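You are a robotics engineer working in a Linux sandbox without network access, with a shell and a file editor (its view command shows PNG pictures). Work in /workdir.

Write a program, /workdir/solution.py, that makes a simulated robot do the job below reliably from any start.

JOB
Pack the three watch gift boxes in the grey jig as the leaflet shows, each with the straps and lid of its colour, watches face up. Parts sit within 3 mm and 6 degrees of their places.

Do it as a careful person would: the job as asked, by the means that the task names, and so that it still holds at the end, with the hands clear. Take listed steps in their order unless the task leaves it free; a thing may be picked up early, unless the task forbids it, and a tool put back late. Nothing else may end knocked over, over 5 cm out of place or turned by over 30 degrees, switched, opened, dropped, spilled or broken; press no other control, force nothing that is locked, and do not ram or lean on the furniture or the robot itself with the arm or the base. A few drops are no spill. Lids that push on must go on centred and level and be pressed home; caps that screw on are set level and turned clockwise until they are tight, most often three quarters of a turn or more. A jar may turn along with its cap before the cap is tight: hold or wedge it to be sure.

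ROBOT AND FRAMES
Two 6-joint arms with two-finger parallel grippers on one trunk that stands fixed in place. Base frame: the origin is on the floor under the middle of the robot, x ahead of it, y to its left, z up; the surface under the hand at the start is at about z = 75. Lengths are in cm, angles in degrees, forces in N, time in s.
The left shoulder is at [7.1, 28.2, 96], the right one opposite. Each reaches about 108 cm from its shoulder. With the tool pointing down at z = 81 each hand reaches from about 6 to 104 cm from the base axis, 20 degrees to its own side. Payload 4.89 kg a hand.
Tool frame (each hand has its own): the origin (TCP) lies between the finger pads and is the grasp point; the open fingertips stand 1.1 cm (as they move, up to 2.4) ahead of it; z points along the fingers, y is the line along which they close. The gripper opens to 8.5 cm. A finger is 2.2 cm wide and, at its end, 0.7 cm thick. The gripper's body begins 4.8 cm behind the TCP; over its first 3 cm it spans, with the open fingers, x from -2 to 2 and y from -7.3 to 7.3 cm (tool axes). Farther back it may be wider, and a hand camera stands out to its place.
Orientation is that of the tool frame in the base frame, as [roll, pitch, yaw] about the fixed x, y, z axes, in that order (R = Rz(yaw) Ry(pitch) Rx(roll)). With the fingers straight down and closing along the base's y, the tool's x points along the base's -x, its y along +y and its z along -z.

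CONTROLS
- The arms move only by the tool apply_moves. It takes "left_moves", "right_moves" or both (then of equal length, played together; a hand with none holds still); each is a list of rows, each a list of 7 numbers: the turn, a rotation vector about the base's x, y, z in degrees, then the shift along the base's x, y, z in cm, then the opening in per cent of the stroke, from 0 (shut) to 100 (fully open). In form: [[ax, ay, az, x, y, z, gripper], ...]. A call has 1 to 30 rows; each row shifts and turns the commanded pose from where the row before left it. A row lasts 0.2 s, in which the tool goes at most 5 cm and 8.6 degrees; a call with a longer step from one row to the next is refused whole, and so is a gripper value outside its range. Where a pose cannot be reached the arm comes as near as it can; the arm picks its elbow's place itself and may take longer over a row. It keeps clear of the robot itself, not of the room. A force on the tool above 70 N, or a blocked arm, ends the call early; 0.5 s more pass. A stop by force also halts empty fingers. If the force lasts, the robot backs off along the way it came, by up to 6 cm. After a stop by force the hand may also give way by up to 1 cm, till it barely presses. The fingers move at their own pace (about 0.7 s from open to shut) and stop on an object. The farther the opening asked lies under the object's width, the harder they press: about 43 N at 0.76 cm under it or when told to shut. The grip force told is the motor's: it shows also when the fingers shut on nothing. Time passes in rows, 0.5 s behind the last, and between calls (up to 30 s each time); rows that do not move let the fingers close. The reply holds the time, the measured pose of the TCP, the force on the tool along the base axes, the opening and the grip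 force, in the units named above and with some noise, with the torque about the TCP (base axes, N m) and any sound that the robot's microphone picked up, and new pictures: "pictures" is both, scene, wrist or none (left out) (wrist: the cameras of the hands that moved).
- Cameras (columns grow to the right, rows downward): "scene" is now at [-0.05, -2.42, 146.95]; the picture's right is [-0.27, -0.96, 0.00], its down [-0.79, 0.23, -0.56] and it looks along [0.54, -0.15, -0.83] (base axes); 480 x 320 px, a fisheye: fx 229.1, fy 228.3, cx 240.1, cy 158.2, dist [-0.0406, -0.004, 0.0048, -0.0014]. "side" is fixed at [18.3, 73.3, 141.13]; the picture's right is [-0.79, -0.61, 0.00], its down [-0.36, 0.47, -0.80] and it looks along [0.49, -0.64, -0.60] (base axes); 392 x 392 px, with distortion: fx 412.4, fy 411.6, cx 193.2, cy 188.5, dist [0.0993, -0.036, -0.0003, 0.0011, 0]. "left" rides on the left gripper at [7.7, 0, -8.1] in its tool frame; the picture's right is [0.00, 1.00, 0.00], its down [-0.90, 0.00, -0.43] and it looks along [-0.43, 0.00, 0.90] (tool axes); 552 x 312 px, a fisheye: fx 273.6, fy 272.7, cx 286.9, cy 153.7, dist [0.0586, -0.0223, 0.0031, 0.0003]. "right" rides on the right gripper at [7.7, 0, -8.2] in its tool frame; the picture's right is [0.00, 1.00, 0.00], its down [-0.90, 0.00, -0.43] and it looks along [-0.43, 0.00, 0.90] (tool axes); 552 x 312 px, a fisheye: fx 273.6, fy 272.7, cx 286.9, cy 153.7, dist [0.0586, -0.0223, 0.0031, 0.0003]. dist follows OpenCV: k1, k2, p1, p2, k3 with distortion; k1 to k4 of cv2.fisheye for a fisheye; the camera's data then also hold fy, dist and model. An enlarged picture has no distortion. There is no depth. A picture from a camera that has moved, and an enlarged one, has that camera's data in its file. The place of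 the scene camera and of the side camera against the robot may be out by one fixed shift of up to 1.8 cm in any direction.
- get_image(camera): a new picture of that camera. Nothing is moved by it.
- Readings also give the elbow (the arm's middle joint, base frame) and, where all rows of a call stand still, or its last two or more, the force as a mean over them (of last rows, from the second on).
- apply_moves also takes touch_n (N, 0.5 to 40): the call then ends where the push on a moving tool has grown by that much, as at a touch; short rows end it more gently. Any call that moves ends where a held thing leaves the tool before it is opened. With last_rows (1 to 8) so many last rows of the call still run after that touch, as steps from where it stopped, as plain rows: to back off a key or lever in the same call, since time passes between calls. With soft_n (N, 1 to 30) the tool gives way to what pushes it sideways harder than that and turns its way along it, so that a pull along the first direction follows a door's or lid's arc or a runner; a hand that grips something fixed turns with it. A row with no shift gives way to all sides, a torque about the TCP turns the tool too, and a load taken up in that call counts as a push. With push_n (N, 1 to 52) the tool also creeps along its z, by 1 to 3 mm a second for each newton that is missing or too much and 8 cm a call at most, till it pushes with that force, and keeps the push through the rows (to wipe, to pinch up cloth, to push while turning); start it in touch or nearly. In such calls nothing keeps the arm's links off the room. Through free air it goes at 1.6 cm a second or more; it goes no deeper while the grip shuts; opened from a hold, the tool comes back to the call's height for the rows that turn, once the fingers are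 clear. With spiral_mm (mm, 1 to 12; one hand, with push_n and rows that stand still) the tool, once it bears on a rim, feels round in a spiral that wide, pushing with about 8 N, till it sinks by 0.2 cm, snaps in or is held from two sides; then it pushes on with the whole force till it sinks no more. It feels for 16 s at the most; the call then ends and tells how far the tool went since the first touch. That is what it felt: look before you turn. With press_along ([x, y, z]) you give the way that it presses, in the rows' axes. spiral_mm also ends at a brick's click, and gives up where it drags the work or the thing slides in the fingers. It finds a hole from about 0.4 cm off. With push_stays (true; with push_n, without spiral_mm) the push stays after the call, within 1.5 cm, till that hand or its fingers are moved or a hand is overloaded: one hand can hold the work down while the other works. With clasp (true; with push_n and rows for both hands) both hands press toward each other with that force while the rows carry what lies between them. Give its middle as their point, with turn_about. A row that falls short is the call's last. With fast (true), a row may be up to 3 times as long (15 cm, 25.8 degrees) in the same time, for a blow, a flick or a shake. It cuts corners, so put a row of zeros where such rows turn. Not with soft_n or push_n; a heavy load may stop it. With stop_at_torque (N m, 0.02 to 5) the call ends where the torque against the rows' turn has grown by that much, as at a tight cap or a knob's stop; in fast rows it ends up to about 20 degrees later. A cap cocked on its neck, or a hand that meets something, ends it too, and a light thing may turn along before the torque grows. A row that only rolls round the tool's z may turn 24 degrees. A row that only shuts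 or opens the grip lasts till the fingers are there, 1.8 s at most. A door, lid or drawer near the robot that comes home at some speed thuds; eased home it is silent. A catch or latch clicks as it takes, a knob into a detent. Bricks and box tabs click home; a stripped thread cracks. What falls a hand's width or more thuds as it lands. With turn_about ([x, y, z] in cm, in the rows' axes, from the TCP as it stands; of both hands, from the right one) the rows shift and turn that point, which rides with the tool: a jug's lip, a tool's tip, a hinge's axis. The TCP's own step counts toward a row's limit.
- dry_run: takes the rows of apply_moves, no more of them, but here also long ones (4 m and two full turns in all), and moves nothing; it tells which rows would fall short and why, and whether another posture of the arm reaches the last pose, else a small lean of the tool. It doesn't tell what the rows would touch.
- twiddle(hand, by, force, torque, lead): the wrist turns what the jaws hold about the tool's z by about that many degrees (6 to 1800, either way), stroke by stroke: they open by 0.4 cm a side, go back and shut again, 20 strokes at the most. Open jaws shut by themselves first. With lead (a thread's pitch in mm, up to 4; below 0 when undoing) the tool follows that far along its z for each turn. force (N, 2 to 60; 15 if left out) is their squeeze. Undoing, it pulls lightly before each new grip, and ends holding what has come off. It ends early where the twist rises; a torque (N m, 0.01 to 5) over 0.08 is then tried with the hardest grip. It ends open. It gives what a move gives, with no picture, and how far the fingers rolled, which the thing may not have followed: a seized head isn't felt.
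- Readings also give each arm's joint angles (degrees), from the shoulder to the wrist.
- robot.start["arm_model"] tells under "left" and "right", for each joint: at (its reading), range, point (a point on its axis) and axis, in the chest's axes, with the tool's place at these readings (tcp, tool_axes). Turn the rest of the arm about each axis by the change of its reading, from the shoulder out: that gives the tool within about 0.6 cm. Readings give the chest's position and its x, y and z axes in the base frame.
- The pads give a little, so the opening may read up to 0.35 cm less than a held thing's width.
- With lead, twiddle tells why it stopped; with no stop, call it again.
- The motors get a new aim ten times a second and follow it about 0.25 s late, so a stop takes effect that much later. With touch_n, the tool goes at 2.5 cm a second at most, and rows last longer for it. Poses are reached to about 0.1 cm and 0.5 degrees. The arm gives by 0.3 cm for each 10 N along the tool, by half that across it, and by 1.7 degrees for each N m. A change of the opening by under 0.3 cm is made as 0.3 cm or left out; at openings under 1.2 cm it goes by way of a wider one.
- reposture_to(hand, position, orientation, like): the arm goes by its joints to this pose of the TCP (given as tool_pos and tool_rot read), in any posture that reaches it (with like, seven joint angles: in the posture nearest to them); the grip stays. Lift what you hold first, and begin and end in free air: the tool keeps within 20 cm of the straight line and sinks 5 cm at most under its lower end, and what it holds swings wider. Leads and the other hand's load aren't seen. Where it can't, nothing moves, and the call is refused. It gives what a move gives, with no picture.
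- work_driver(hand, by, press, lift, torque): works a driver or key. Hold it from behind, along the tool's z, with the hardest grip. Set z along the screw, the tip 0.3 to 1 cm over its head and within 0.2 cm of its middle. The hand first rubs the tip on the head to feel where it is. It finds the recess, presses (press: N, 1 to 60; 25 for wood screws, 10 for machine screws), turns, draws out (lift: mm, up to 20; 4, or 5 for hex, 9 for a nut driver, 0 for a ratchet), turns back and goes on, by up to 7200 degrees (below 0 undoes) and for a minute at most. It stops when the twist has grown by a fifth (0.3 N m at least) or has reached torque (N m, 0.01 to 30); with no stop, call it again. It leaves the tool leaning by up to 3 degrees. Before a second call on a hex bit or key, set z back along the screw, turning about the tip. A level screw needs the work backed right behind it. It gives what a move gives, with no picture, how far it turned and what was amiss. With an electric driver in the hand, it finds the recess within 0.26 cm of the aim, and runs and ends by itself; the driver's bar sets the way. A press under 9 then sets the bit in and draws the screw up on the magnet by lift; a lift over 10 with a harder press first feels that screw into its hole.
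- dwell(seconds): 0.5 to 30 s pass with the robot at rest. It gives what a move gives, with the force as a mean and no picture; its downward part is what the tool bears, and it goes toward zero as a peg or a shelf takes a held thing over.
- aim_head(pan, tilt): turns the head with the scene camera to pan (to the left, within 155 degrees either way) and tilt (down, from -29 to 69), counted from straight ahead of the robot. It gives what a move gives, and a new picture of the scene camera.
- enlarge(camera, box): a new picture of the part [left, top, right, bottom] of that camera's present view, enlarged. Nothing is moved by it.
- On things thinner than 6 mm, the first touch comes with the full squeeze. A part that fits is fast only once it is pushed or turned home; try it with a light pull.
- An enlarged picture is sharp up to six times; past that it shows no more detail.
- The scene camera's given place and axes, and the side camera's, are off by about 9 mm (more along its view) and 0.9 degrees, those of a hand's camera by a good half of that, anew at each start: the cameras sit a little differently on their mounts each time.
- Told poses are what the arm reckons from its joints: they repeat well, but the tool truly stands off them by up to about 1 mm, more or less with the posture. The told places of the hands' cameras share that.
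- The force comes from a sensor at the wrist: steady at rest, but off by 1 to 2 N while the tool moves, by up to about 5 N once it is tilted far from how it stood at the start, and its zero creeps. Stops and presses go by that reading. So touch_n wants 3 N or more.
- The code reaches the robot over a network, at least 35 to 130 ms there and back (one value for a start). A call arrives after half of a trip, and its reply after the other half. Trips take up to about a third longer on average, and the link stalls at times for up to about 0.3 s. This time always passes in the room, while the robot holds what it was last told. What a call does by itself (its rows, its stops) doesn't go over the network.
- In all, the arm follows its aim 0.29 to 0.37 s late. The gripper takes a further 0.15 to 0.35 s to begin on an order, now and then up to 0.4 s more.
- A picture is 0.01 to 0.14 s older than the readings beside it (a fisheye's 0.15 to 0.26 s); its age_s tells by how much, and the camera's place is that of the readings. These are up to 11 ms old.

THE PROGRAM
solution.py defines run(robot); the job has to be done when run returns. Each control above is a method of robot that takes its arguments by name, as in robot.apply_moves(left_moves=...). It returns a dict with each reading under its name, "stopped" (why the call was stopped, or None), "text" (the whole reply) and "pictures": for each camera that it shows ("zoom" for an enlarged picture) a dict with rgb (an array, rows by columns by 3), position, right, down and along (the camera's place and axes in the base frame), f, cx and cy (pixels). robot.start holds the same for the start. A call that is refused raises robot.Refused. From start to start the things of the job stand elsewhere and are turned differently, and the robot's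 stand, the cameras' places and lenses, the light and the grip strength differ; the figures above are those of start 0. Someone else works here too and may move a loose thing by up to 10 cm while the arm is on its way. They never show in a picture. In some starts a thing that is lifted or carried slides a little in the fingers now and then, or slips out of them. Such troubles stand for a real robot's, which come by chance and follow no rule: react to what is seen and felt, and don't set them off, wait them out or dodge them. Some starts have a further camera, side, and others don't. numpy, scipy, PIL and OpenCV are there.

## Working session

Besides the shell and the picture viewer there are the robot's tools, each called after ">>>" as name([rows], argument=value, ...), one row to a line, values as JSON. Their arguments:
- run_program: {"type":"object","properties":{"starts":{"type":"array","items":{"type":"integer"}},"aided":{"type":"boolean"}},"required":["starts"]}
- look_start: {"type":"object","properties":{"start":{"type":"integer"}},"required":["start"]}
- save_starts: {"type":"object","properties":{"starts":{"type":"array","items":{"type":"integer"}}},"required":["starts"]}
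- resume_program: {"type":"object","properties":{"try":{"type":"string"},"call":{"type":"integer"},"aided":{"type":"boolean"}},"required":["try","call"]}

Start 0 reads:
t: 0.0
left_tool_pos: [65.83, 33.42, 108.87]
left_tool_rot: [179.9, 0.1, 179.9]
left_ft_force: [0.0, 0.0, 0.0]
left_moment: [0.0, 0.0, 0.0]
left_finger_gap: 8.52
left_grip_force: 0.1
left_joint angles: [-4.6, 13.5, 0.0, 82.8, 96.4, 90.1, -4.7]
left_elbow: [15.9, 42.08, 137.29]
right_tool_pos: [65.03, -25.81, 103.46]
right_tool_rot: [-180.0, 0.0, -180.0]
right_ft_force: [0.0, 0.0, 0.0]
right_moment: [0.0, 0.0, 0.0]
right_finger_gap: 8.52
right_grip_force: 0.1
right_joint angles: [2.7, 15.9, 0.0, 87.7, 103.6, 90.0, 2.7]
right_elbow: [17.61, -40.82, 136.88]
chest position: [-0.0, 0.0, 96.01]
chest axes: [[1.0, 0.0, 0.0], [0.0, 1.0, 0.0], [0.0, 0.0, 1.0]]
head pan, tilt: [-15.8, 55.6]
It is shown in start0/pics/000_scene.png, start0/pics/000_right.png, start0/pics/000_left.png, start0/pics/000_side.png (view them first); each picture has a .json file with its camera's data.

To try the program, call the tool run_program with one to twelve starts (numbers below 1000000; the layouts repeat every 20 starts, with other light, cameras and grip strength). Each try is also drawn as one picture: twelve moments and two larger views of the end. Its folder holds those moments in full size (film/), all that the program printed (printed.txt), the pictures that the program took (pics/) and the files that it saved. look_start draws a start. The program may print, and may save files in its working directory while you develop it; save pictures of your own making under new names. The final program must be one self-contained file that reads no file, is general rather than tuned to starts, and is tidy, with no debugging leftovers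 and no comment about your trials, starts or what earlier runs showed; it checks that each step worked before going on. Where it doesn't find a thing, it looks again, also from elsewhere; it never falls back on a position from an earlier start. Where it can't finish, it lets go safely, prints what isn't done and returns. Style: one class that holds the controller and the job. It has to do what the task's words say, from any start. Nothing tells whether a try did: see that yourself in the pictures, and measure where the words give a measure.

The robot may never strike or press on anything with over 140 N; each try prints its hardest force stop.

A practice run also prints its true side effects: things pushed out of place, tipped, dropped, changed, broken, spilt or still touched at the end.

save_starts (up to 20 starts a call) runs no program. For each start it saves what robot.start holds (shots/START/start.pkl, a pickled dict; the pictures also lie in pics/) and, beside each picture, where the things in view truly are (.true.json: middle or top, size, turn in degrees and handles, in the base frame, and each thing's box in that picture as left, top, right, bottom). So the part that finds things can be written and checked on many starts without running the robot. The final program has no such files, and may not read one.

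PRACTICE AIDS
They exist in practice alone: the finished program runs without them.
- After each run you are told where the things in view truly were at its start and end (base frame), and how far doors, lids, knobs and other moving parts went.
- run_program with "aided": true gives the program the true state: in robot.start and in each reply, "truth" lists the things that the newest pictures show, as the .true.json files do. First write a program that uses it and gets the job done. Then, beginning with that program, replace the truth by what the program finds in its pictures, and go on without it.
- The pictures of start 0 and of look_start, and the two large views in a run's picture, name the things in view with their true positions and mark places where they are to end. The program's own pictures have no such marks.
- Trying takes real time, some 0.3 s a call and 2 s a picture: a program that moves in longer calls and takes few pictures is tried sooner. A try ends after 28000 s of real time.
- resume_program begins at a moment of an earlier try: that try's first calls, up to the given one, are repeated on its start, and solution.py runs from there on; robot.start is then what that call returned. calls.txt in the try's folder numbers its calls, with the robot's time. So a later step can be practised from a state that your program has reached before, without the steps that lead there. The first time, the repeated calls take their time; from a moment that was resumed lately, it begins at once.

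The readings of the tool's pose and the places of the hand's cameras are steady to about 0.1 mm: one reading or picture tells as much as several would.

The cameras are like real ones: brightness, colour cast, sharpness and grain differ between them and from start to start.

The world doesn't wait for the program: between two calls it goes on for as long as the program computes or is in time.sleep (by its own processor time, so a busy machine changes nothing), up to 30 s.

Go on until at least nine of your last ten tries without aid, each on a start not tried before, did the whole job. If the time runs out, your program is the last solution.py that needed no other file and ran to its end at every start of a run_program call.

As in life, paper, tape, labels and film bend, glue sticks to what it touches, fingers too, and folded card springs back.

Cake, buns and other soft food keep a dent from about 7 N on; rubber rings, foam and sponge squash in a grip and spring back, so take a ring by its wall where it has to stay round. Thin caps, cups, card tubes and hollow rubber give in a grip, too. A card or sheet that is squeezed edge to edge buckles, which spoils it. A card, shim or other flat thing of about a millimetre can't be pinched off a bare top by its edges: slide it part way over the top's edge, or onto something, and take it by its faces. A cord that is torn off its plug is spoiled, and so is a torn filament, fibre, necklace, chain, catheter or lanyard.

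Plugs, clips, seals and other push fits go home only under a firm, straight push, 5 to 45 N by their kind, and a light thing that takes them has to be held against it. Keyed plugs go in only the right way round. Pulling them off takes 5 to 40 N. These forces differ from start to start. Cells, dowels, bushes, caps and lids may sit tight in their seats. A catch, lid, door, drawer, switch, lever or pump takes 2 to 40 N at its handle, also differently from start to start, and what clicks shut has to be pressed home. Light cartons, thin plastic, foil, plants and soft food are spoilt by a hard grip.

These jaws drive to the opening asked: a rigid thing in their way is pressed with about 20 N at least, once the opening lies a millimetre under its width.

```bash
cd /workdir; ls -laR . | head -50; cat start0/pics/*.json | head -150; nproc; python3 -V
```

```text
.:
total 16
drwxr-xr-x  4 agent agent 4096 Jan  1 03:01 .
drwxr-xr-x 22 root  root  4096 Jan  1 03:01 ..
drwxr-xr-x  2 agent agent 4096 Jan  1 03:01 pics
drwxr-xr-x  3 agent agent 4096 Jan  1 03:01 start0

./pics:
total 8
drwxr-xr-x 2 agent agent 4096 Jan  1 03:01 .
drwxr-xr-x 4 agent agent 4096 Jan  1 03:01 ..

./start0:
total 12
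drwxr-xr-x 3 agent agent 4096 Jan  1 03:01 .
drwxr-xr-x 4 agent agent 4096 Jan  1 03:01 ..
drwxr-xr-x 2 agent agent 4096 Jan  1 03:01 pics

./start0/pics:
total 996
drwxr-xr-x 2 agent agent   4096 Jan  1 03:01 .
drwxr-xr-x 3 agent agent   4096 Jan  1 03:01 ..
-rw-r--r-- 1 agent agent    269 Jan  1  1970 000_left.json
-rw-r--r-- 1 agent agent 274738 Jan  1  1970 000_left.png
-rw-r--r-- 1 agent agent    269 Jan  1  1970 000_right.json
-rw-r--r-- 1 agent agent 251638 Jan  1  1970 000_right.png
-rw-r--r-- 1 agent agent    273 Jan  1  1970 000_scene.json
-rw-r--r-- 1 agent agent 228310 Jan  1  1970 000_scene.png
-rw-r--r-- 1 agent agent    272 Jan  1  1970 000_side.json
-rw-r--r-- 1 agent agent 231229 Jan  1  1970 000_side.png
{"position": [58.0, 33.56, 117.07], "right": [0.0026, 1.0, 0.0006], "down": [0.9013, -0.0026, 0.4331], "along": [0.4331, -0.0006, -0.9013], "f": 273.6, "cx": 286.9, "cy": 153.7, "fy": 272.7, "dist": [0.0586, -0.0223, 0.0031, 0.0003], "model": "fisheye", "age_s": 0.216}{"position": [57.26, -25.8, 111.53], "right": [0.0009, 1.0, -0.0003], "down": [0.9024, -0.0006, 0.431], "along": [0.431, -0.0006, -0.9024], "f": 273.6, "cx": 286.9, "cy": 153.7, "fy": 272.7, "dist": [0.0586, -0.0223, 0.0031, 0.0003], "model": "fisheye", "age_s": 0.223}{"position": [-0.05, -2.42, 146.95], "right": [-0.2729, -0.962, 0.0], "down": [-0.7938, 0.2252, -0.5649], "along": [0.5435, -0.1542, -0.8251], "f": 229.1, "cx": 240.1, "cy": 158.2, "fy": 228.3, "dist": [-0.0406, -0.004, 0.0048, -0.0014], "model": "fisheye", "age_s": 0.188}{"position": [18.3, 73.3, 141.13], "right": [-0.7936, -0.6085, 0.0], "down": [-0.363, 0.4734, -0.8026], "along": [0.4883, -0.6369, -0.5966], "f": 412.4, "cx": 193.2, "cy": 188.5, "fy": 411.6, "dist": [0.0993, -0.036, -0.0003, 0.0011, 0], "model": "radial", "age_s":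 0.043}2
Python 3.13.15
```

View /workdir/start0/pics/000_scene.png

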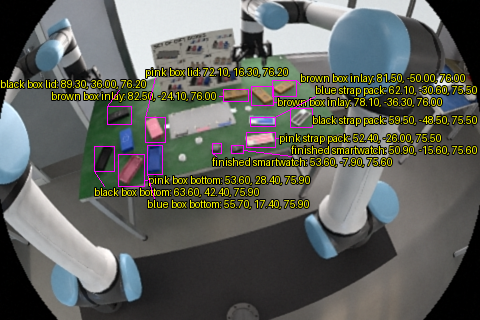

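View /workdir/start0/pics/000_right.png

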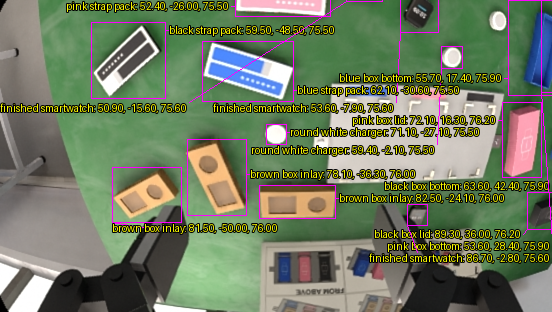

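View /workdir/start0/pics/000_left.png

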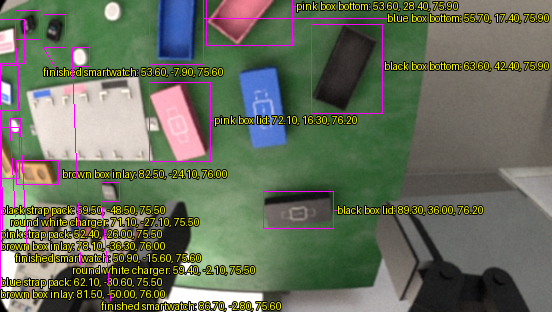

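View /workdir/start0/pics/000_side.png

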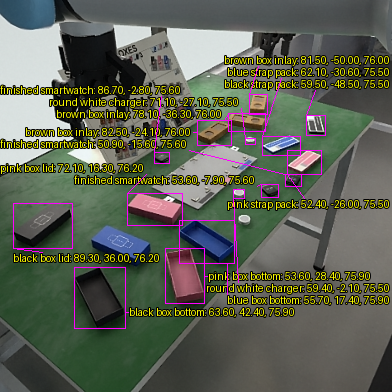

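>>> save_starts(starts=[0,1,2,3,4,5,6,7,8,9,10,11,12,13,14,15,16,17,18,19])

```text
shots/0: start.pkl, pics/000_scene.true.json, pics/000_right.true.json, pics/000_left.true.json, pics/000_side.true.json
shots/1: start.pkl, pics/000_scene.true.json, pics/000_right.true.json, pics/000_left.true.json, pics/000_side.true.json
shots/2: start.pkl, pics/000_scene.true.json, pics/000_right.true.json, pics/000_left.true.json, pics/000_side.true.json
shots/3: start.pkl, pics/000_scene.true.json, pics/000_right.true.json, pics/000_left.true.json, pics/000_side.true.json
shots/4: start.pkl, pics/000_scene.true.json, pics/000_right.true.json, pics/000_left.true.json, pics/000_side.true.json
shots/5: start.pkl, pics/000_scene.true.json, pics/000_right.true.json, pics/000_left.true.json, pics/000_side.true.json
shots/6: start.pkl, pics/000_scene.true.json, pics/000_right.true.json, pics/000_left.true.json, pics/000_side.true.json
shots/7: start.pkl, pics/000_scene.true.json, pics/000_right.true.json, pics/000_left.true.json, pics/000_side.true.json
shots/8: start.pkl, pics/000_scene.true.json, pics/000_right.true.json, pics/000_left.true.json, pics/000_side.true.json
shots/9: start.pkl, pics/000_scene.true.json, pics/000_right.true.json, pics/000_left.true.json, pics/000_side.true.json
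shots/10: start.pkl, pics/000_scene.true.json, pics/000_right.true.json, pics/000_left.true.json, pics/000_side.true.json
shots/11: start.pkl, pics/000_scene.true.json, pics/000_right.true.json, pics/000_left.true.json, pics/000_side.true.json
shots/12: start.pkl, pics/000_scene.true.json, pics/000_right.true.json, pics/000_left.true.json, pics/000_side.true.json
shots/13: start.pkl, pics/000_scene.true.json, pics/000_right.true.json, pics/000_left.true.json, pics/000_side.true.json
shots/14: start.pkl, pics/000_scene.true.json, pics/000_right.true.json, pics/000_left.true.json, pics/000_side.true.json
shots/15: start.pkl, pics/000_scene.true.json, pics/000_right.true.json, pics/000_left.true.json, pics/000_side.true.json
shots/16: start.pkl, pics/000_scene.true.json, pics/000_right.true.json, pics/000_left.true.json, pics/000_side.true.json
shots/17: start.pkl, pics/000_scene.true.json, pics/000_right.true.json, pics/000_left.true.json, pics/000_side.true.json
shots/18: start.pkl, pics/000_scene.true.json, pics/000_right.true.json, pics/000_left.true.json, pics/000_side.true.json
shots/19: start.pkl, pics/000_scene.true.json, pics/000_right.true.json, pics/000_left.true.json, pics/000_side.true.json
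```

>>> look_start(start=1)

```text
t: 0.0
left_tool_pos: [51.98, 20.96, 105.31]
left_tool_rot: [-180.0, -0.1, 180.0]
left_ft_force: [0.0, 0.0, 0.0]
left_moment: [0.0, 0.0, 0.0]
left_finger_gap: 8.52
left_grip_force: 0.0
left_joint angles: [9.2, 0.8, 0.0, 102.4, 103.2, 90.0, 9.2]
left_elbow: [6.5, 41.22, 138.5]
right_tool_pos: [68.45, -25.55, 104.32]
right_tool_rot: [-180.0, 0.0, -180.0]
right_ft_force: [0.0, 0.0, 0.0]
right_moment: [0.0, 0.0, 0.0]
right_finger_gap: 8.52
right_grip_force: 0.1
right_joint angles: [2.8, 20.2, 0.0, 80.7, 100.9, 90.0, 2.8]
right_elbow: [20.59, -40.59, 135.91]
chest position: [-0.01, 0.0, 95.98]
chest axes: [[1.0, 0.0, 0.0], [0.0, 1.0, 0.0], [0.0, 0.0, 1.0]]
head pan, tilt: [2.4, 58.4]
pictures: runs/002_start1/pics/000_scene.png, runs/002_start1/pics/000_right.png, runs/002_start1/pics/000_left.png, runs/002_start1/pics/000_side.png
```

```bash
cd /workdir; cat shots/0/pics/000_scene.true.json | python3 -m json.tool --compact | head -c 7000; echo; python3 -c "
import pickle
s=pickle.load(open('shots/0/start.pkl','rb'))
for k,v in s.items():
    if k=='pictures':
        for c,p in v.items(): print(c,{a:(b if a!='rgb' else b.shape) for a,b in p.items()})
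    else: print(k,repr(v))
"; ls shots/0/pics; python3 -c "import cv2,scipy,numpy;print(cv2.__version__,scipy.__version__,numpy.__version__)"; pip list 2>/dev/null
```

```text
{"time_s":0.0,"things":[{"name":"black box bottom","centre":[63.6,42.4,75.9],"size":[5.4,12.0,1.9],"yaw":-111.0,"tilt":0,"foot_top_z":[75.0,76.9],"box":[94,146,114,171]},{"name":"black strap pack","centre":[59.5,-48.5,75.5],"size":[4.5,11.0,1.0],"yaw":30.0,"tilt":0,"foot_top_z":[75.0,76.0],"box":[290,108,312,127]},{"name":"brown box inlay","centre":[82.5,-24.1,76.0],"size":[4.9,11.5,2.0],"yaw":-180.0,"tilt":0,"foot_top_z":[75.0,77.0],"box":[223,89,248,101]},{"name":"finished smartwatch","centre":[53.6,-7.9,75.6],"size":[3.3,4.2,1.1],"yaw":-116.0,"tilt":0,"foot_top_z":[75.0,76.1],"box":[212,143,221,153]},{"name":"round white charger","centre":[71.1,-27.1,75.5],"size":[2.8,2.8,1.0],"yaw":-154.0,"tilt":0,"foot_top_z":[75.0,76.0]},{"name":"black box lid","centre":[89.3,36.0,76.2],"size":[5.4,12.0,2.4],"yaw":-172.0,"tilt":0,"foot_top_z":[75.0,77.4],"box":[107,106,131,124]},{"name":"pink box bottom","centre":[53.6,28.4,75.9],"size":[5.4,12.0,1.9],"yaw":50.0,"tilt":0,"foot_top_z":[75.0,76.9],"box":[118,154,144,186]},{"name":"pink strap pack","centre":[52.4,-26.0,75.5],"size":[4.5,11.0,1.0],"yaw":175.0,"tilt":0,"foot_top_z":[75.0,76.0],"box":[246,132,275,147]},{"name":"brown box inlay","centre":[78.1,-36.3,76.0],"size":[4.9,11.5,2.0],"yaw":-74.0,"tilt":0,"foot_top_z":[75.0,77.0],"box":[251,86,273,105]},{"name":"finished smartwatch","centre":[50.9,-15.6,75.6],"size":[3.3,4.2,1.1],"yaw":8.0,"tilt":0,"foot_top_z":[75.0,76.1],"box":[231,145,243,153]},{"name":"round white charger","centre":[59.4,-2.1,75.5],"size":[2.8,2.8,1.0],"yaw":-24.0,"tilt":0,"foot_top_z":[75.0,76.0]},{"name":"pink box lid","centre":[72.1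,16.3,76.2],"size":[5.4,12.0,2.4],"yaw":-76.0,"tilt":0,"foot_top_z":[75.0,77.4],"box":[145,117,165,142]},{"name":"blue box bottom","centre":[55.7,17.4,75.9],"size":[5.4,12.0,1.9],"yaw":-96.0,"tilt":0,"foot_top_z":[75.0,76.9],"box":[147,145,162,174]},{"name":"blue strap pack","centre":[62.1,-30.6,75.5],"size":[4.5,11.0,1.0],"yaw":160.0,"tilt":0,"foot_top_z":[75.0,76.0],"box":[250,117,275,126]},{"name":"brown box inlay","centre":[81.5,-50.0,76.0],"size":[4.9,11.5,2.0],"yaw":-155.0,"tilt":0,"foot_top_z":[75.0,77.0],"box":[272,80,296,96]},{"name":"finished smartwatch","centre":[86.7,-2.8,75.6],"size":[3.3,4.2,1.1],"yaw":-94.0,"tilt":0,"foot_top_z":[75.0,76.1]}]}

stopped None
text 't: 0.0\nleft_tool_pos: [65.83, 33.42, 108.87]\nleft_tool_rot: [179.9, 0.1, 179.9]\nleft_ft_force: [0.0, 0.0, 0.0]\nleft_moment: [0.0, 0.0, 0.0]\nleft_finger_gap: 8.52\nleft_grip_force: 0.1\nleft_joint angles: [-4.6, 13.5, 0.0, 82.8, 96.4, 90.1, -4.7]\nleft_elbow: [15.9, 42.08, 137.29]\nright_tool_pos: [65.03, -25.81, 103.46]\nright_tool_rot: [-180.0, 0.0, -180.0]\nright_ft_force: [0.0, 0.0, 0.0]\nright_moment: [0.0, 0.0, 0.0]\nright_finger_gap: 8.52\nright_grip_force: 0.1\nright_joint angles: [2.7, 15.9, 0.0, 87.7, 103.6, 90.0, 2.7]\nright_elbow: [17.61, -40.82, 136.88]\nchest position: [-0.0, 0.0, 96.01]\nchest axes: [[1.0, 0.0, 0.0], [0.0, 1.0, 0.0], [0.0, 0.0, 1.0]]\nhead pan, tilt: [-15.8, 55.6]'
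t 0.0
left_tool_pos [65.83, 33.42, 108.87]
left_tool_rot [179.9, 0.1, 179.9]
left_ft_force [0.0, 0.0, 0.0]
left_moment [0.0, 0.0, 0.0]
left_finger_gap 8.52
left_grip_force 0.1
left_joint angles [-4.6, 13.5, 0.0, 82.8, 96.4, 90.1, -4.7]
left_elbow [15.9, 42.08, 137.29]
right_tool_pos [65.03, -25.81, 103.46]
right_tool_rot [-180.0, 0.0, -180.0]
right_ft_force [0.0, 0.0, 0.0]
right_moment [0.0, 0.0, 0.0]
right_finger_gap 8.52
right_grip_force 0.1
right_joint angles [2.7, 15.9, 0.0, 87.7, 103.6, 90.0, 2.7]
right_elbow [17.61, -40.82, 136.88]
chest position [-0.0, 0.0, 96.01]
chest axes [[1.0, 0.0, 0.0], [0.0, 1.0, 0.0], [0.0, 0.0, 1.0]]
head pan, tilt [-15.8, 55.6]
scene {'position': array([-5.0000e-02, -2.4200e+00,  1.4695e+02]), 'right': array([-0.2729, -0.962 ,  0.    ]), 'down': array([-0.7938,  0.2252, -0.5649]), 'along': array([ 0.5435, -0.1542, -0.8251]), 'f': 229.1, 'cx': 240.1, 'cy': 158.2, 'fy': 228.3, 'dist': array([-0.0406, -0.004 ,  0.0048, -0.0014]), 'model': 'fisheye', 'age_s': 0.188, 'rgb': (320, 480, 3)}
right {'position': array([ 57.26, -25.8 , 111.53]), 'right': array([ 9.e-04,  1.e+00, -3.e-04]), 'down': array([ 9.024e-01, -6.000e-04,  4.310e-01]), 'along': array([ 4.310e-01, -6.000e-04, -9.024e-01]), 'f': 273.6, 'cx': 286.9, 'cy': 153.7, 'fy': 272.7, 'dist': array([ 0.0586, -0.0223,  0.0031,  0.0003]), 'model': 'fisheye', 'age_s': 0.223, 'rgb': (312, 552, 3)}
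left {'position': array([ 58.  ,  33.56, 117.07]), 'right': array([2.6e-03, 1.0e+00, 6.0e-04]), 'down': array([ 0.9013, -0.0026,  0.4331]), 'along': array([ 4.331e-01, -6.000e-04, -9.013e-01]), 'f': 273.6, 'cx': 286.9, 'cy': 153.7, 'fy': 272.7, 'dist': array([ 0.0586, -0.0223,  0.0031,  0.0003]), 'model': 'fisheye', 'age_s': 0.216, 'rgb': (312, 552, 3)}
side {'position': array([ 18.3 ,  73.3 , 141.13]), 'right': array([-0.7936, -0.6085,  0.    ]), 'down': array([-0.363 ,  0.4734, -0.8026]), 'along': array([ 0.4883, -0.6369, -0.5966]), 'f': 412.4, 'cx': 193.2, 'cy': 188.5, 'fy': 411.6, 'dist': array([ 0.0993, -0.036 , -0.0003,  0.0011,  0.    ]), 'model': 'radial', 'age_s': 0.043, 'rgb': (392, 392, 3)}
arm_model {'left': {'at': [-4.65, 13.48, 0.0, 82.78, 96.38, 90.06, -4.72], 'range': [[-170.0, 170.0], [-95.0, 112.0], [0.0, 0.0], [2.0, 164.0], [-66.0, 273.0], [-170.0, 170.0], [-175.0, 175.0]], 'point': [[6.0, 42.0, 0.0], [7.12, 28.25, 0.0], [7.12, 28.25, 0.0], [15.93, 42.1, 41.33], [54.77, 45.26, 37.05], [55.8, 32.6, 37.05], [65.79, 33.42, 27.07]], 'axis': [[0.0, 0.0, -1.0], [-0.081, 0.9967, 0.0], [0.0, 0.0, 0.0], [-0.081, 0.9967, 0.0], [0.081, -0.9967, 0.0], [0.9967, 0.081, 0.0021], [-0.002, -0.0012, 1.0]], 'slides': [False, False, False, False, False, False, False], 'tcp': [65.82, 33.44, 12.87], 'tool_axes': [[-1.0, 0.0013, -0.002], [0.0013, 1.0, 0.0012], [0.002, 0.0012, -1.0]]}, 'right': {'at': [2.7, 15.91, 0.0, 87.71, 103.61, 90.0, 2.67], 'range': [[-170.0, 170.0], [-95.0, 112.0], [0.0, 0.0], [2.0, 164.0], [-66.0, 273.0], [-170.0, 170.0], [-175.0, 175.0]], 'point': [[6.0, -42.0, 0.0], [5.35, -28.22, 0.0], [5.35, -28.22, 0.0], [17.6, -40.75, 40.87], [55.66, -38.95, 31.64], [55.06, -26.27, 31.64], [65.05, -25.8, 21.64]], 'axis': [[0.0, 0.0, 1.0], [-0.0472, 0.9989, 0.0],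 [0.0, 0.0, 0.0], [-0.0472, 0.9989, 0.0], [0.0472, -0.9989, 0.0], [-0.9989, -0.0472, 0.0002], [-0.0002, 0.0, -1.0]], 'slides': [False, False, False, False, False, False, False], 'tcp': [65.04, -25.8, 7.43], 'tool_axes': [[-1.0, -0.0005, 0.0002], [-0.0005, 1.0, 0.0], [-0.0002, 0.0, -1.0]]}}
000_left.json
000_left.png
000_left.true.json
000_right.json
000_right.png
000_right.true.json
000_scene.json
000_scene.png
000_scene.true.json
000_side.json
000_side.png
000_side.true.json
4.12.0 1.16.1 2.3.5
```

View /workdir/shots/0/pics/000_right.png

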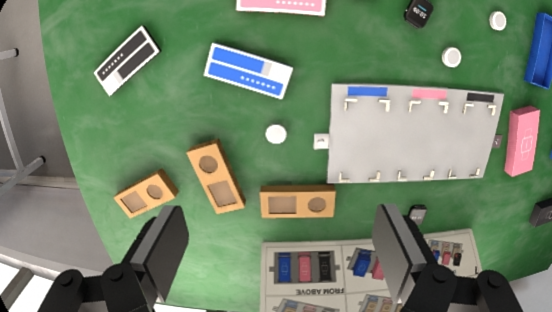

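View /workdir/runs/002_start1/pics/000_scene.png

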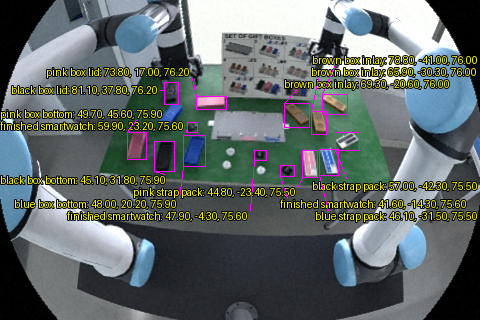

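```bash
cd /workdir; cat > solution.py <<'E'
import numpy as np, cv2, json
def run(robot):
    for t in robot.start.get('truth',[]): print(t)
    r=robot.enlarge(camera='scene',box=[215,25,320,105])
    r=robot.enlarge(camera='scene',box=[218,28,272,68])
    r=robot.enlarge(camera='scene',box=[262,28,316,68])
    r=robot.enlarge(camera='scene',box=[218,62,272,102])
    r=robot.enlarge(camera='scene',box=[262,62,316,102])
    print({k:(v if k!='rgb' else v.shape) for k,v in r['pictures']['zoom'].items()})
    print(r['text'])
    r=robot.enlarge(camera='scene',box=[205,100,295,145])
E
python3 - <<'E'
import json,glob,pickle
for s in range(20):
    st=pickle.load(open(f'/workdir/shots/{s}/start.pkl','rb'))
    th={}
    for f in glob.glob(f'/workdir/shots/{s}/pics/*.true.json'):
        for t in json.load(open(f))['things']:
            th[(t['name'],tuple(t['centre']))]=t
    print(s,st['left_tool_pos'],st['right_tool_pos'],st['head pan, tilt'],list(st['pictures']),len(th), st['chest position'])
    if s<4:
      for k in sorted(th): print('   ',k,th[k]['size'],th[k]['yaw'],th[k].get('foot_top_z'),{a:b for a,b in th[k].items() if a not in('name','centre','size','yaw','foot_top_z','box','tilt')})
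E
```

```text
0 [65.83, 33.42, 108.87] [65.03, -25.81, 103.46] [-15.8, 55.6] ['scene', 'right', 'left', 'side'] 16 [-0.0, 0.0, 96.01]
    ('black box bottom', (63.6, 42.4, 75.9)) [5.4, 12.0, 1.9] -111.0 [75.0, 76.9] {}
    ('black box lid', (89.3, 36.0, 76.2)) [5.4, 12.0, 2.4] -172.0 [75.0, 77.4] {}
    ('black strap pack', (59.5, -48.5, 75.5)) [4.5, 11.0, 1.0] 30.0 [75.0, 76.0] {}
    ('blue box bottom', (55.7, 17.4, 75.9)) [5.4, 12.0, 1.9] -96.0 [75.0, 76.9] {}
    ('blue strap pack', (62.1, -30.6, 75.5)) [4.5, 11.0, 1.0] 160.0 [75.0, 76.0] {}
    ('brown box inlay', (78.1, -36.3, 76.0)) [4.9, 11.5, 2.0] -74.0 [75.0, 77.0] {}
    ('brown box inlay', (81.5, -50.0, 76.0)) [4.9, 11.5, 2.0] -155.0 [75.0, 77.0] {}
    ('brown box inlay', (82.5, -24.1, 76.0)) [4.9, 11.5, 2.0] -180.0 [75.0, 77.0] {}
    ('finished smartwatch', (50.9, -15.6, 75.6)) [3.3, 4.2, 1.1] 8.0 [75.0, 76.1] {}
    ('finished smartwatch', (53.6, -7.9, 75.6)) [3.3, 4.2, 1.1] -116.0 [75.0, 76.1] {}
    ('finished smartwatch', (86.7, -2.8, 75.6)) [3.3, 4.2, 1.1] -94.0 [75.0, 76.1] {}
    ('pink box bottom', (53.6, 28.4, 75.9)) [5.4, 12.0, 1.9] 50.0 [75.0, 76.9] {}
    ('pink box lid', (72.1, 16.3, 76.2)) [5.4, 12.0, 2.4] -76.0 [75.0, 77.4] {}
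    ('pink strap pack', (52.4, -26.0, 75.5)) [4.5, 11.0, 1.0] 175.0 [75.0, 76.0] {}
    ('round white charger', (59.4, -2.1, 75.5)) [2.8, 2.8, 1.0] -24.0 [75.0, 76.0] {}
    ('round white charger', (71.1, -27.1, 75.5)) [2.8, 2.8, 1.0] -154.0 [75.0, 76.0] {}
1 [51.98, 20.96, 105.31] [68.45, -25.55, 104.32] [2.4, 58.4] ['scene', 'right', 'left', 'side'] 16 [-0.01, 0.0, 95.98]
    ('black box bottom', (45.1, 31.8, 75.9)) [5.4, 12.0, 1.9] -89.0 [75.0, 76.9] {}
    ('black box lid', (81.1, 37.8, 76.2)) [5.4, 12.0, 2.4] -78.0 [75.0, 77.4] {}
    ('black strap pack', (57.0, -42.3, 75.5)) [4.5, 11.0, 1.0] -150.0 [75.0, 76.0] {}
    ('blue box bottom', (48.0, 20.2, 75.9)) [5.4, 12.0, 1.9] -97.0 [75.0, 76.9] {}
    ('blue strap pack', (46.1, -31.5, 75.5)) [4.5, 11.0, 1.0] -84.0 [75.0, 76.0] {}
    ('brown box inlay', (65.9, -30.3, 76.0)) [4.9, 11.5, 2.0] -91.0 [75.0, 77.0] {}
    ('brown box inlay', (69.3, -20.6, 76.0)) [4.9, 11.5, 2.0] 124.0 [75.0, 77.0] {}
    ('brown box inlay', (78.8, -41.0, 76.0)) [4.9, 11.5, 2.0] 141.0 [75.0, 77.0] {}
    ('finished smartwatch', (41.6, -14.3, 75.6)) [3.3, 4.2, 1.1] -41.0 [75.0, 76.1] {}
    ('finished smartwatch', (47.9, -4.3, 75.6)) [3.3, 4.2, 1.1] 171.0 [75.0, 76.1] {}
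    ('finished smartwatch', (59.9, 23.2, 75.6)) [3.3, 4.2, 1.1] -140.0 [75.0, 76.1] {}
    ('pink box bottom', (49.7, 45.6, 75.9)) [5.4, 12.0, 1.9] -85.0 [75.0, 76.9] {}
    ('pink box lid', (73.8, 17.0, 76.2)) [5.4, 12.0, 2.4] -173.0 [75.0, 77.4] {}
    ('pink strap pack', (44.8, -23.4, 75.5)) [4.5, 11.0, 1.0] -89.0 [75.0, 76.0] {}
    ('round white charger', (42.5, 7.4, 75.5)) [2.8, 2.8, 1.0] -159.0 [75.0, 76.0] {}
    ('round white charger', (48.4, 6.5, 75.5)) [2.8, 2.8, 1.0] 102.0 [75.0, 76.0] {}
2 [63.39, 23.01, 101.48] [57.34, -30.62, 107.86] [13.3, 51.6] ['scene', 'right', 'left', 'side'] 16 [0.01, -0.01, 95.99]
    ('black box bottom', (47.1, 26.0, 75.9)) [5.4, 12.0, 1.9] -112.0 [75.0, 76.9] {}
    ('black box lid', (79.1, 32.1, 76.2)) [5.4, 12.0, 2.4] -92.0 [75.0, 77.4] {}
    ('black strap pack', (46.1, -46.8, 75.5)) [4.5, 11.0, 1.0] -60.0 [75.0, 76.0] {}
    ('blue box bottom', (44.9, 11.1, 75.9)) [5.4, 12.0, 1.9] 71.0 [75.0, 76.9] {}
    ('blue strap pack', (42.6, -33.2, 75.5)) [4.5, 11.0, 1.0] -158.0 [75.0, 76.0] {}
    ('brown box inlay', (64.5, -36.3, 76.0)) [4.9, 11.5, 2.0] -90.0 [75.0, 77.0] {}
    ('brown box inlay', (75.1, -26.8, 76.0)) [4.9, 11.5, 2.0] -7.0 [75.0, 77.0] {}
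    ('brown box inlay', (81.8, -44.7, 76.0)) [4.9, 11.5, 2.0] -144.0 [75.0, 77.0] {}
    ('finished smartwatch', (46.6, 2.1, 75.6)) [3.3, 4.2, 1.1] 3.0 [75.0, 76.1] {}
    ('finished smartwatch', (46.9, -8.0, 75.6)) [3.3, 4.2, 1.1] -111.0 [75.0, 76.1] {}
    ('finished smartwatch', (71.7, -12.4, 75.6)) [3.3, 4.2, 1.1] -90.0 [75.0, 76.1] {}
    ('pink box bottom', (52.8, 43.6, 75.9)) [5.4, 12.0, 1.9] 81.0 [75.0, 76.9] {}
    ('pink box lid', (72.3, 12.5, 76.2)) [5.4, 12.0, 2.4] -171.0 [75.0, 77.4] {}
    ('pink strap pack', (59.2, -26.9, 75.5)) [4.5, 11.0, 1.0] 72.0 [75.0, 76.0] {}
    ('round white charger', (40.9, 2.5, 75.5)) [2.8, 2.8, 1.0] -136.0 [75.0, 76.0] {}
    ('round white charger', (49.7, -17.4, 75.5)) [2.8, 2.8, 1.0] -25.0 [75.0, 76.0] {}
3 [57.75, 20.59, 102.54] [62.07, -28.38, 106.33] [9.1, 53.4] ['scene', 'right', 'left', 'side'] 16 [0.01, 0.0, 96.0]
    ('black box bottom', (61.4, 31.1, 75.9)) [5.4, 12.0, 1.9] -91.0 [75.0, 76.9] {}
    ('black box lid', (88.8, 44.3, 76.2)) [5.4, 12.0, 2.4] -84.0 [75.0, 77.4] {}
    ('black strap pack', (60.6, -43.0, 75.5)) [4.5, 11.0, 1.0] -77.0 [75.0, 76.0] {}
    ('blue box bottom', (65.3, 18.8, 75.9)) [5.4, 12.0, 1.9] 8.0 [75.0, 76.9] {}
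    ('blue strap pack', (63.6, -33.2, 75.5)) [4.5, 11.0, 1.0] -105.0 [75.0, 76.0] {}
    ('brown box inlay', (80.0, -21.3, 76.0)) [4.9, 11.5, 2.0] -69.0 [75.0, 77.0] {}
    ('brown box inlay', (81.8, -46.4, 76.0)) [4.9, 11.5, 2.0] -41.0 [75.0, 77.0] {}
    ('brown box inlay', (87.2, -33.9, 76.0)) [4.9, 11.5, 2.0] 114.0 [75.0, 77.0] {}
    ('finished smartwatch', (58.9, -5.6, 75.6)) [3.3, 4.2, 1.1] -8.0 [75.0, 76.1] {}
    ('finished smartwatch', (61.0, -17.1, 75.6)) [3.3, 4.2, 1.1] -146.0 [75.0, 76.1] {}
    ('finished smartwatch', (61.7, 3.6, 75.6)) [3.3, 4.2, 1.1] -91.0 [75.0, 76.1] {}
    ('pink box bottom', (68.3, 49.5, 75.9)) [5.4, 12.0, 1.9] 52.0 [75.0, 76.9] {}
    ('pink box lid', (78.3, 21.2, 76.2)) [5.4, 12.0, 2.4] -88.0 [75.0, 77.4] {}
    ('pink strap pack', (62.3, -23.9, 75.5)) [4.5, 11.0, 1.0] -91.0 [75.0, 76.0] {}
    ('round white charger', (57.0, 11.8, 75.5)) [2.8, 2.8, 1.0] 137.0 [75.0, 76.0] {}
    ('round white charger', (88.7, -12.3, 75.5)) [2.8, 2.8, 1.0] 38.0 [75.0, 76.0] {}
4 [56.85, 41.84, 104.78] [55.48, -8.0, 102.55] [7.8, 48.7] ['scene', 'right', 'left', 'side'] 16 [0.0, -0.0, 95.99]
5 [64.01, 27.18, 109.03] [65.54, -40.87, 100.52] [-1.5, 54.3] ['scene', 'right', 'left', 'side'] 16 [0.01, -0.0, 95.98]
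6 [47.9, 29.12, 108.4] [56.86, -22.05, 102.49] [15.8, 57.3] ['scene', 'right', 'left', 'side'] 16 [0.01, 0.01, 96.0]
7 [65.02, 12.75, 99.47] [54.58, -42.62, 108.74] [-16.0, 58.0] ['scene', 'right', 'left', 'side'] 16 [-0.01, -0.01, 96.0]
8 [53.55, 16.54, 103.26] [62.34, -37.62, 98.83] [2.7, 59.5] ['scene', 'right', 'left', 'side'] 16 [-0.0, 0.01, 96.0]
9 [67.77, 40.2, 102.14] [65.0, -13.32, 101.71] [14.5, 39.9] ['scene', 'right', 'left', 'side'] 16 [-0.01, -0.02, 95.99]
10 [50.76, 37.44, 106.06] [57.67, -14.72, 106.14] [5.2, 50.3] ['scene', 'right', 'left', 'side'] 16 [-0.0, -0.01, 95.99]
11 [58.22, 31.71, 98.92] [53.47, -16.75, 106.11] [14.1, 54.1] ['scene', 'right', 'left', 'side'] 16 [0.0, -0.01, 96.01]
12 [66.68, 21.78, 100.67] [68.45, -25.03, 101.34] [-10.5, 43.3] ['scene', 'right', 'left', 'side'] 16 [-0.0, 0.0, 95.99]
13 [67.46, 38.96, 106.28] [58.49, -16.59, 108.74] [4.7, 45.8] ['scene', 'right', 'left', 'side'] 16 [0.01, -0.01, 96.01]
14 [59.71, 39.56, 108.01] [65.63, -17.5, 99.5] [15.7, 56.1] ['scene', 'right', 'left', 'side'] 16 [0.01, 0.01, 95.99]
15 [54.54, 12.89, 98.99] [51.51, -34.68, 104.6] [-11.9, 53.6] ['scene', 'right', 'left', 'side'] 16 [0.0, -0.01, 95.99]
16 [50.16, 34.12, 108.02] [65.14, -14.66, 101.74] [13.8, 42.7] ['scene', 'right', 'left', 'side'] 16 [-0.0, 0.02, 96.01]
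17 [50.93, 39.68, 102.97] [55.81, -5.24, 108.45] [10.0, 52.3] ['scene', 'right', 'left', 'side'] 16 [-0.01, -0.01, 95.99]
18 [57.87, 16.09, 108.12] [57.98, -33.12, 106.78] [-1.9, 46.6] ['scene', 'right', 'left', 'side'] 16 [0.0, -0.01, 96.0]
19 [52.11, 20.7, 102.26] [54.28, -14.03, 104.29] [2.9, 49.8] ['scene', 'right', 'left', 'side'] 16 [-0.01, -0.0, 95.99]
```

>>> run_program(starts=[1], aided=true)

```text
start 1: the program ran to its end; ended at 1 s after 6 calls; force stops 0; side effects: none; picture: runs/003_start1/film.png
truly, at the start (base frame, cm): black box bottom middle [45.1, 31.8, 75.9], turned -89.0 degrees; black strap pack middle [57.0, -42.3, 75.5], turned -150.0 degrees; brown box inlay middle [69.3, -20.6, 76.0], turned 124.0 degrees; finished smartwatch middle [59.9, 23.2, 75.6], turned -140.0 degrees; round white charger middle [42.5, 7.4, 75.5], turned -159.0 degrees; black box lid middle [81.1, 37.8, 76.2], turned -78.0 degrees; pink box bottom middle [49.7, 45.6, 75.9], turned -85.0 degrees; pink strap pack middle [44.8, -23.4, 75.5], turned -89.0 degrees; brown box inlay middle [65.9, -30.3, 76.0], turned -91.0 degrees; finished smartwatch middle [41.6, -14.3, 75.6], turned -41.0 degrees; round white charger middle [48.4, 6.5, 75.5], turned 102.0 degrees; pink box lid middle [73.8, 17.0, 76.2], turned -173.0 degrees; blue box bottom middle [48.0, 20.2, 75.9], turned -97.0 degrees; blue strap pack middle [46.1, -31.5, 75.5], turned -84.0 degrees; brown box inlay middle [78.8, -41.0, 76.0], turned 141.0 degrees; finished smartwatch middle [47.9, -4.3, 75.6], turned 171.0 degrees
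truly, at the end (base frame, cm): black box bottom middle [45.1, 31.8, 75.9], turned -89.0 degrees; black strap pack middle [57.0, -42.3, 75.5], turned -150.0 degrees; brown box inlay middle [69.3, -20.6, 76.0], turned 124.0 degrees; finished smartwatch middle [59.9, 23.2, 75.6], turned -140.0 degrees; round white charger middle [42.5, 7.4, 75.5], turned -159.0 degrees; black box lid middle [81.1, 37.8, 76.2], turned -78.0 degrees; pink box bottom middle [49.7, 45.6, 75.9], turned -85.0 degrees; pink strap pack middle [44.8, -23.4, 75.5], turned -89.0 degrees; brown box inlay middle [65.9, -30.3, 76.0], turned -91.0 degrees; finished smartwatch middle [41.6, -14.3, 75.6], turned -41.0 degrees; round white charger middle [48.4, 6.5, 75.5], turned 102.0 degrees; pink box lid middle [73.8, 17.0, 76.2], turned -173.0 degrees; blue box bottom middle [48.0, 20.2, 75.9], turned -97.0 degrees; blue strap pack middle [46.1, -31.5, 75.5], turned -84.0 degrees; brown box inlay middle [78.8, -41.0, 76.0], turned 141.0 degrees; finished smartwatch middle [47.9, -4.3, 75.6], turned 171.0 degrees
ox bottom', 'centre': [45.1, 31.8, 75.9], 'size': [5.4, 12.0, 1.9], 'yaw': -89.0, 'tilt': 0, 'foot_top_z': [75.0, 76.9]}
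{'name': 'black strap pack', 'centre': [57.0, -42.3, 75.5], 'size': [4.5, 11.0, 1.0], 'yaw': -150.0, 'tilt': 0, 'foot_top_z': [75.0, 76.0]}
{'name': 'brown box inlay', 'centre': [69.3, -20.6, 76.0], 'size': [4.9, 11.5, 2.0], 'yaw': 124.0, 'tilt': 0, 'foot_top_z': [75.0, 77.0]}
{'name': 'finished smartwatch', 'centre': [59.9, 23.2, 75.6], 'size': [3.3, 4.2, 1.1], 'yaw': -140.0, 'tilt': 0, 'foot_top_z': [75.0, 76.1]}
{'name': 'round white charger', 'centre': [42.5, 7.4, 75.5], 'size': [2.8, 2.8, 1.0], 'yaw': -159.0, 'tilt': 0, 'foot_top_z': [75.0, 76.0]}
{'name': 'black box lid', 'centre': [81.1, 37.8, 76.2], 'size': [5.4, 12.0, 2.4], 'yaw': -78.0, 'tilt': 0, 'foot_top_z': [75.0, 77.4]}
{'name': 'pink box bottom', 'centre': [49.7, 45.6, 75.9], 'size': [5.4, 12.0, 1.9], 'yaw': -85.0, 'tilt': 0, 'foot_top_z': [75.0, 76.9]}
{'name': 'pink strap pack', 'centre': [44.8, -23.4, 75.5], 'size': [4.5, 11.0, 1.0], 'yaw': -89.0, 'tilt': 0, 'foot_top_z': [75.0, 76.0]}
{'name': 'brown box inlay', 'centre': [65.9, -30.3, 76.0], 'size': [4.9, 11.5, 2.0], 'yaw': -91.0, 'tilt': 0, 'foot_top_z': [75.0, 77.0]}
{'name': 'finished smartwatch', 'centre': [41.6, -14.3, 75.6], 'size': [3.3, 4.2, 1.1], 'yaw': -41.0, 'tilt': 0, 'foot_top_z': [75.0, 76.1]}
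{'name': 'round white charger', 'centre': [48.4, 6.5, 75.5], 'size': [2.8, 2.8, 1.0], 'yaw': 102.0, 'tilt': 0, 'foot_top_z': [75.0, 76.0]}
{'name': 'pink box lid', 'centre': [73.8, 17.0, 76.2], 'size': [5.4, 12.0, 2.4], 'yaw': -173.0, 'tilt': 0, 'foot_top_z': [75.0, 77.4]}
{'name': 'blue box bottom', 'centre': [48.0, 20.2, 75.9], 'size': [5.4, 12.0, 1.9], 'yaw': -97.0, 'tilt': 0, 'foot_top_z': [75.0, 76.9]}
{'name': 'blue strap pack', 'centre': [46.1, -31.5, 75.5], 'size': [4.5, 11.0, 1.0], 'yaw': -84.0, 'tilt': 0, 'foot_top_z': [75.0, 76.0]}
{'name': 'brown box inlay', 'centre': [78.8, -41.0, 76.0], 'size': [4.9, 11.5, 2.0], 'yaw': 141.0, 'tilt': 0, 'foot_top_z': [75.0, 77.0]}
{'name': 'finished smartwatch', 'centre': [47.9, -4.3, 75.6], 'size': [3.3, 4.2, 1.1], 'yaw': 171.0, 'tilt': 0, 'foot_top_z': [75.0, 76.1]}
{'position': array([ -0.15,   0.36, 146.52]), 'right': array([ 0.0426, -0.9991,  0.    ]), 'down': array([-0.851 , -0.0363, -0.524 ]), 'along': array([ 0.5235,  0.0223, -0.8517]), 'f': 1747.9, 'cx': -172.0, 'cy': 875.0, 'age_s': 0.245, 'rgb': (480, 480, 3)}
7.63 times; it has an f, cx and cy of its own
```

```bash
cd /workdir; ls -R runs/003_start1 | head -60; cat runs/003_start1/calls.txt; head -c 1500 runs/003_start1/printed.txt
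```

```text
runs/003_start1:
calls.txt
film
film.png
pics
printed.txt
solution.py

runs/003_start1/film:
00_0s.png
01_0s.png
02_0s.png
03_0s.png
04_0s.png
05_0s.png
06_1s.png
07_1s.png
08_1s.png
09_1s.png
10_1s.png
11_1s.png

runs/003_start1/pics:
000_left.json
000_left.png
000_right.json
000_right.png
000_scene.json
000_scene.png
000_side.json
000_side.png
001_zoom.json
001_zoom.png
002_zoom.json
002_zoom.png
003_zoom.json
003_zoom.png
004_zoom.json
004_zoom.png
005_zoom.json
005_zoom.png
006_zoom.json
006_zoom.png
1 0.1 s enlarge
2 0.2 s enlarge
3 0.3 s enlarge
4 0.5 s enlarge
5 0.6 s enlarge
6 0.7 s enlarge
{'name': 'black box bottom', 'centre': [45.1, 31.8, 75.9], 'size': [5.4, 12.0, 1.9], 'yaw': -89.0, 'tilt': 0, 'foot_top_z': [75.0, 76.9]}
{'name': 'black strap pack', 'centre': [57.0, -42.3, 75.5], 'size': [4.5, 11.0, 1.0], 'yaw': -150.0, 'tilt': 0, 'foot_top_z': [75.0, 76.0]}
{'name': 'brown box inlay', 'centre': [69.3, -20.6, 76.0], 'size': [4.9, 11.5, 2.0], 'yaw': 124.0, 'tilt': 0, 'foot_top_z': [75.0, 77.0]}
{'name': 'finished smartwatch', 'centre': [59.9, 23.2, 75.6], 'size': [3.3, 4.2, 1.1], 'yaw': -140.0, 'tilt': 0, 'foot_top_z': [75.0, 76.1]}
{'name': 'round white charger', 'centre': [42.5, 7.4, 75.5], 'size': [2.8, 2.8, 1.0], 'yaw': -159.0, 'tilt': 0, 'foot_top_z': [75.0, 76.0]}
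{'name': 'black box lid', 'centre': [81.1, 37.8, 76.2], 'size': [5.4, 12.0, 2.4], 'yaw': -78.0, 'tilt': 0, 'foot_top_z': [75.0, 77.4]}
{'name': 'pink box bottom', 'centre': [49.7, 45.6, 75.9], 'size': [5.4, 12.0, 1.9], 'yaw': -85.0, 'tilt': 0, 'foot_top_z': [75.0, 76.9]}
{'name': 'pink strap pack', 'centre': [44.8, -23.4, 75.5], 'size': [4.5, 11.0, 1.0], 'yaw': -89.0, 'tilt': 0, 'foot_top_z': [75.0, 76.0]}
{'name': 'brown box inlay', 'centre': [65.9, -30.3, 76.0], 'size': [4.9, 11.5, 2.0], 'yaw': -91.0, 'tilt': 0, 'foot_top_z': [75.0, 77.0]}
{'name': 'finished smartwatch', 'centre': [41.6, -14.3, 75.6], 'size': [3.3, 4.2, 1.1], 'yaw': -41.0, 'tilt': 0, 'foot_top_z': [75.0, 76.1]}
{'name': 'round white charger', 'centre': [48.4, 6.5, 75.5], 'size': [2.8, 2.8, 1.0], 'yaw': 102.0, 'tilt': 0, 'fo
```

View /workdir/runs/003_start1/film.png

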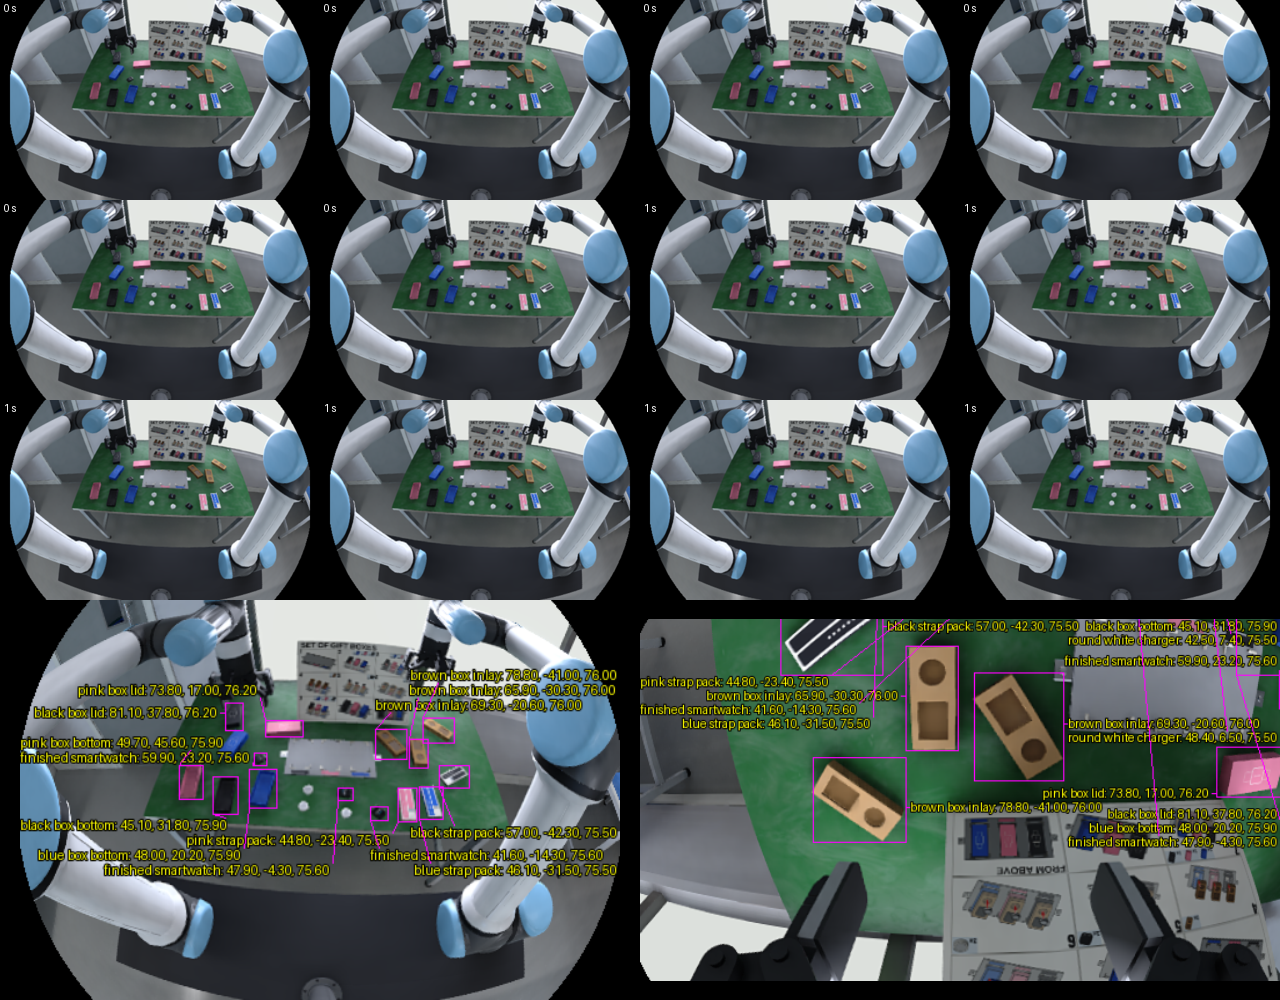

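```bash
cd /workdir; python3 -c "
import cv2,numpy as np
im=[cv2.imread(f'runs/003_start1/pics/00{i}_zoom.png') for i in range(1,7)]
print([i.shape for i in im])
cv2.imwrite('v.png',np.vstack([np.hstack([cv2.resize(i,(640,480)) for i in im[:2]]),np.hstack([cv2.resize(i,(640,480)) for i in im[2:4]]),np.hstack([cv2.resize(i,(640,480)) for i in im[4:]])]))
"
```

```text
[(480, 480, 3), (480, 480, 3), (480, 480, 3), (480, 480, 3), (480, 480, 3), (480, 480, 3)]
```

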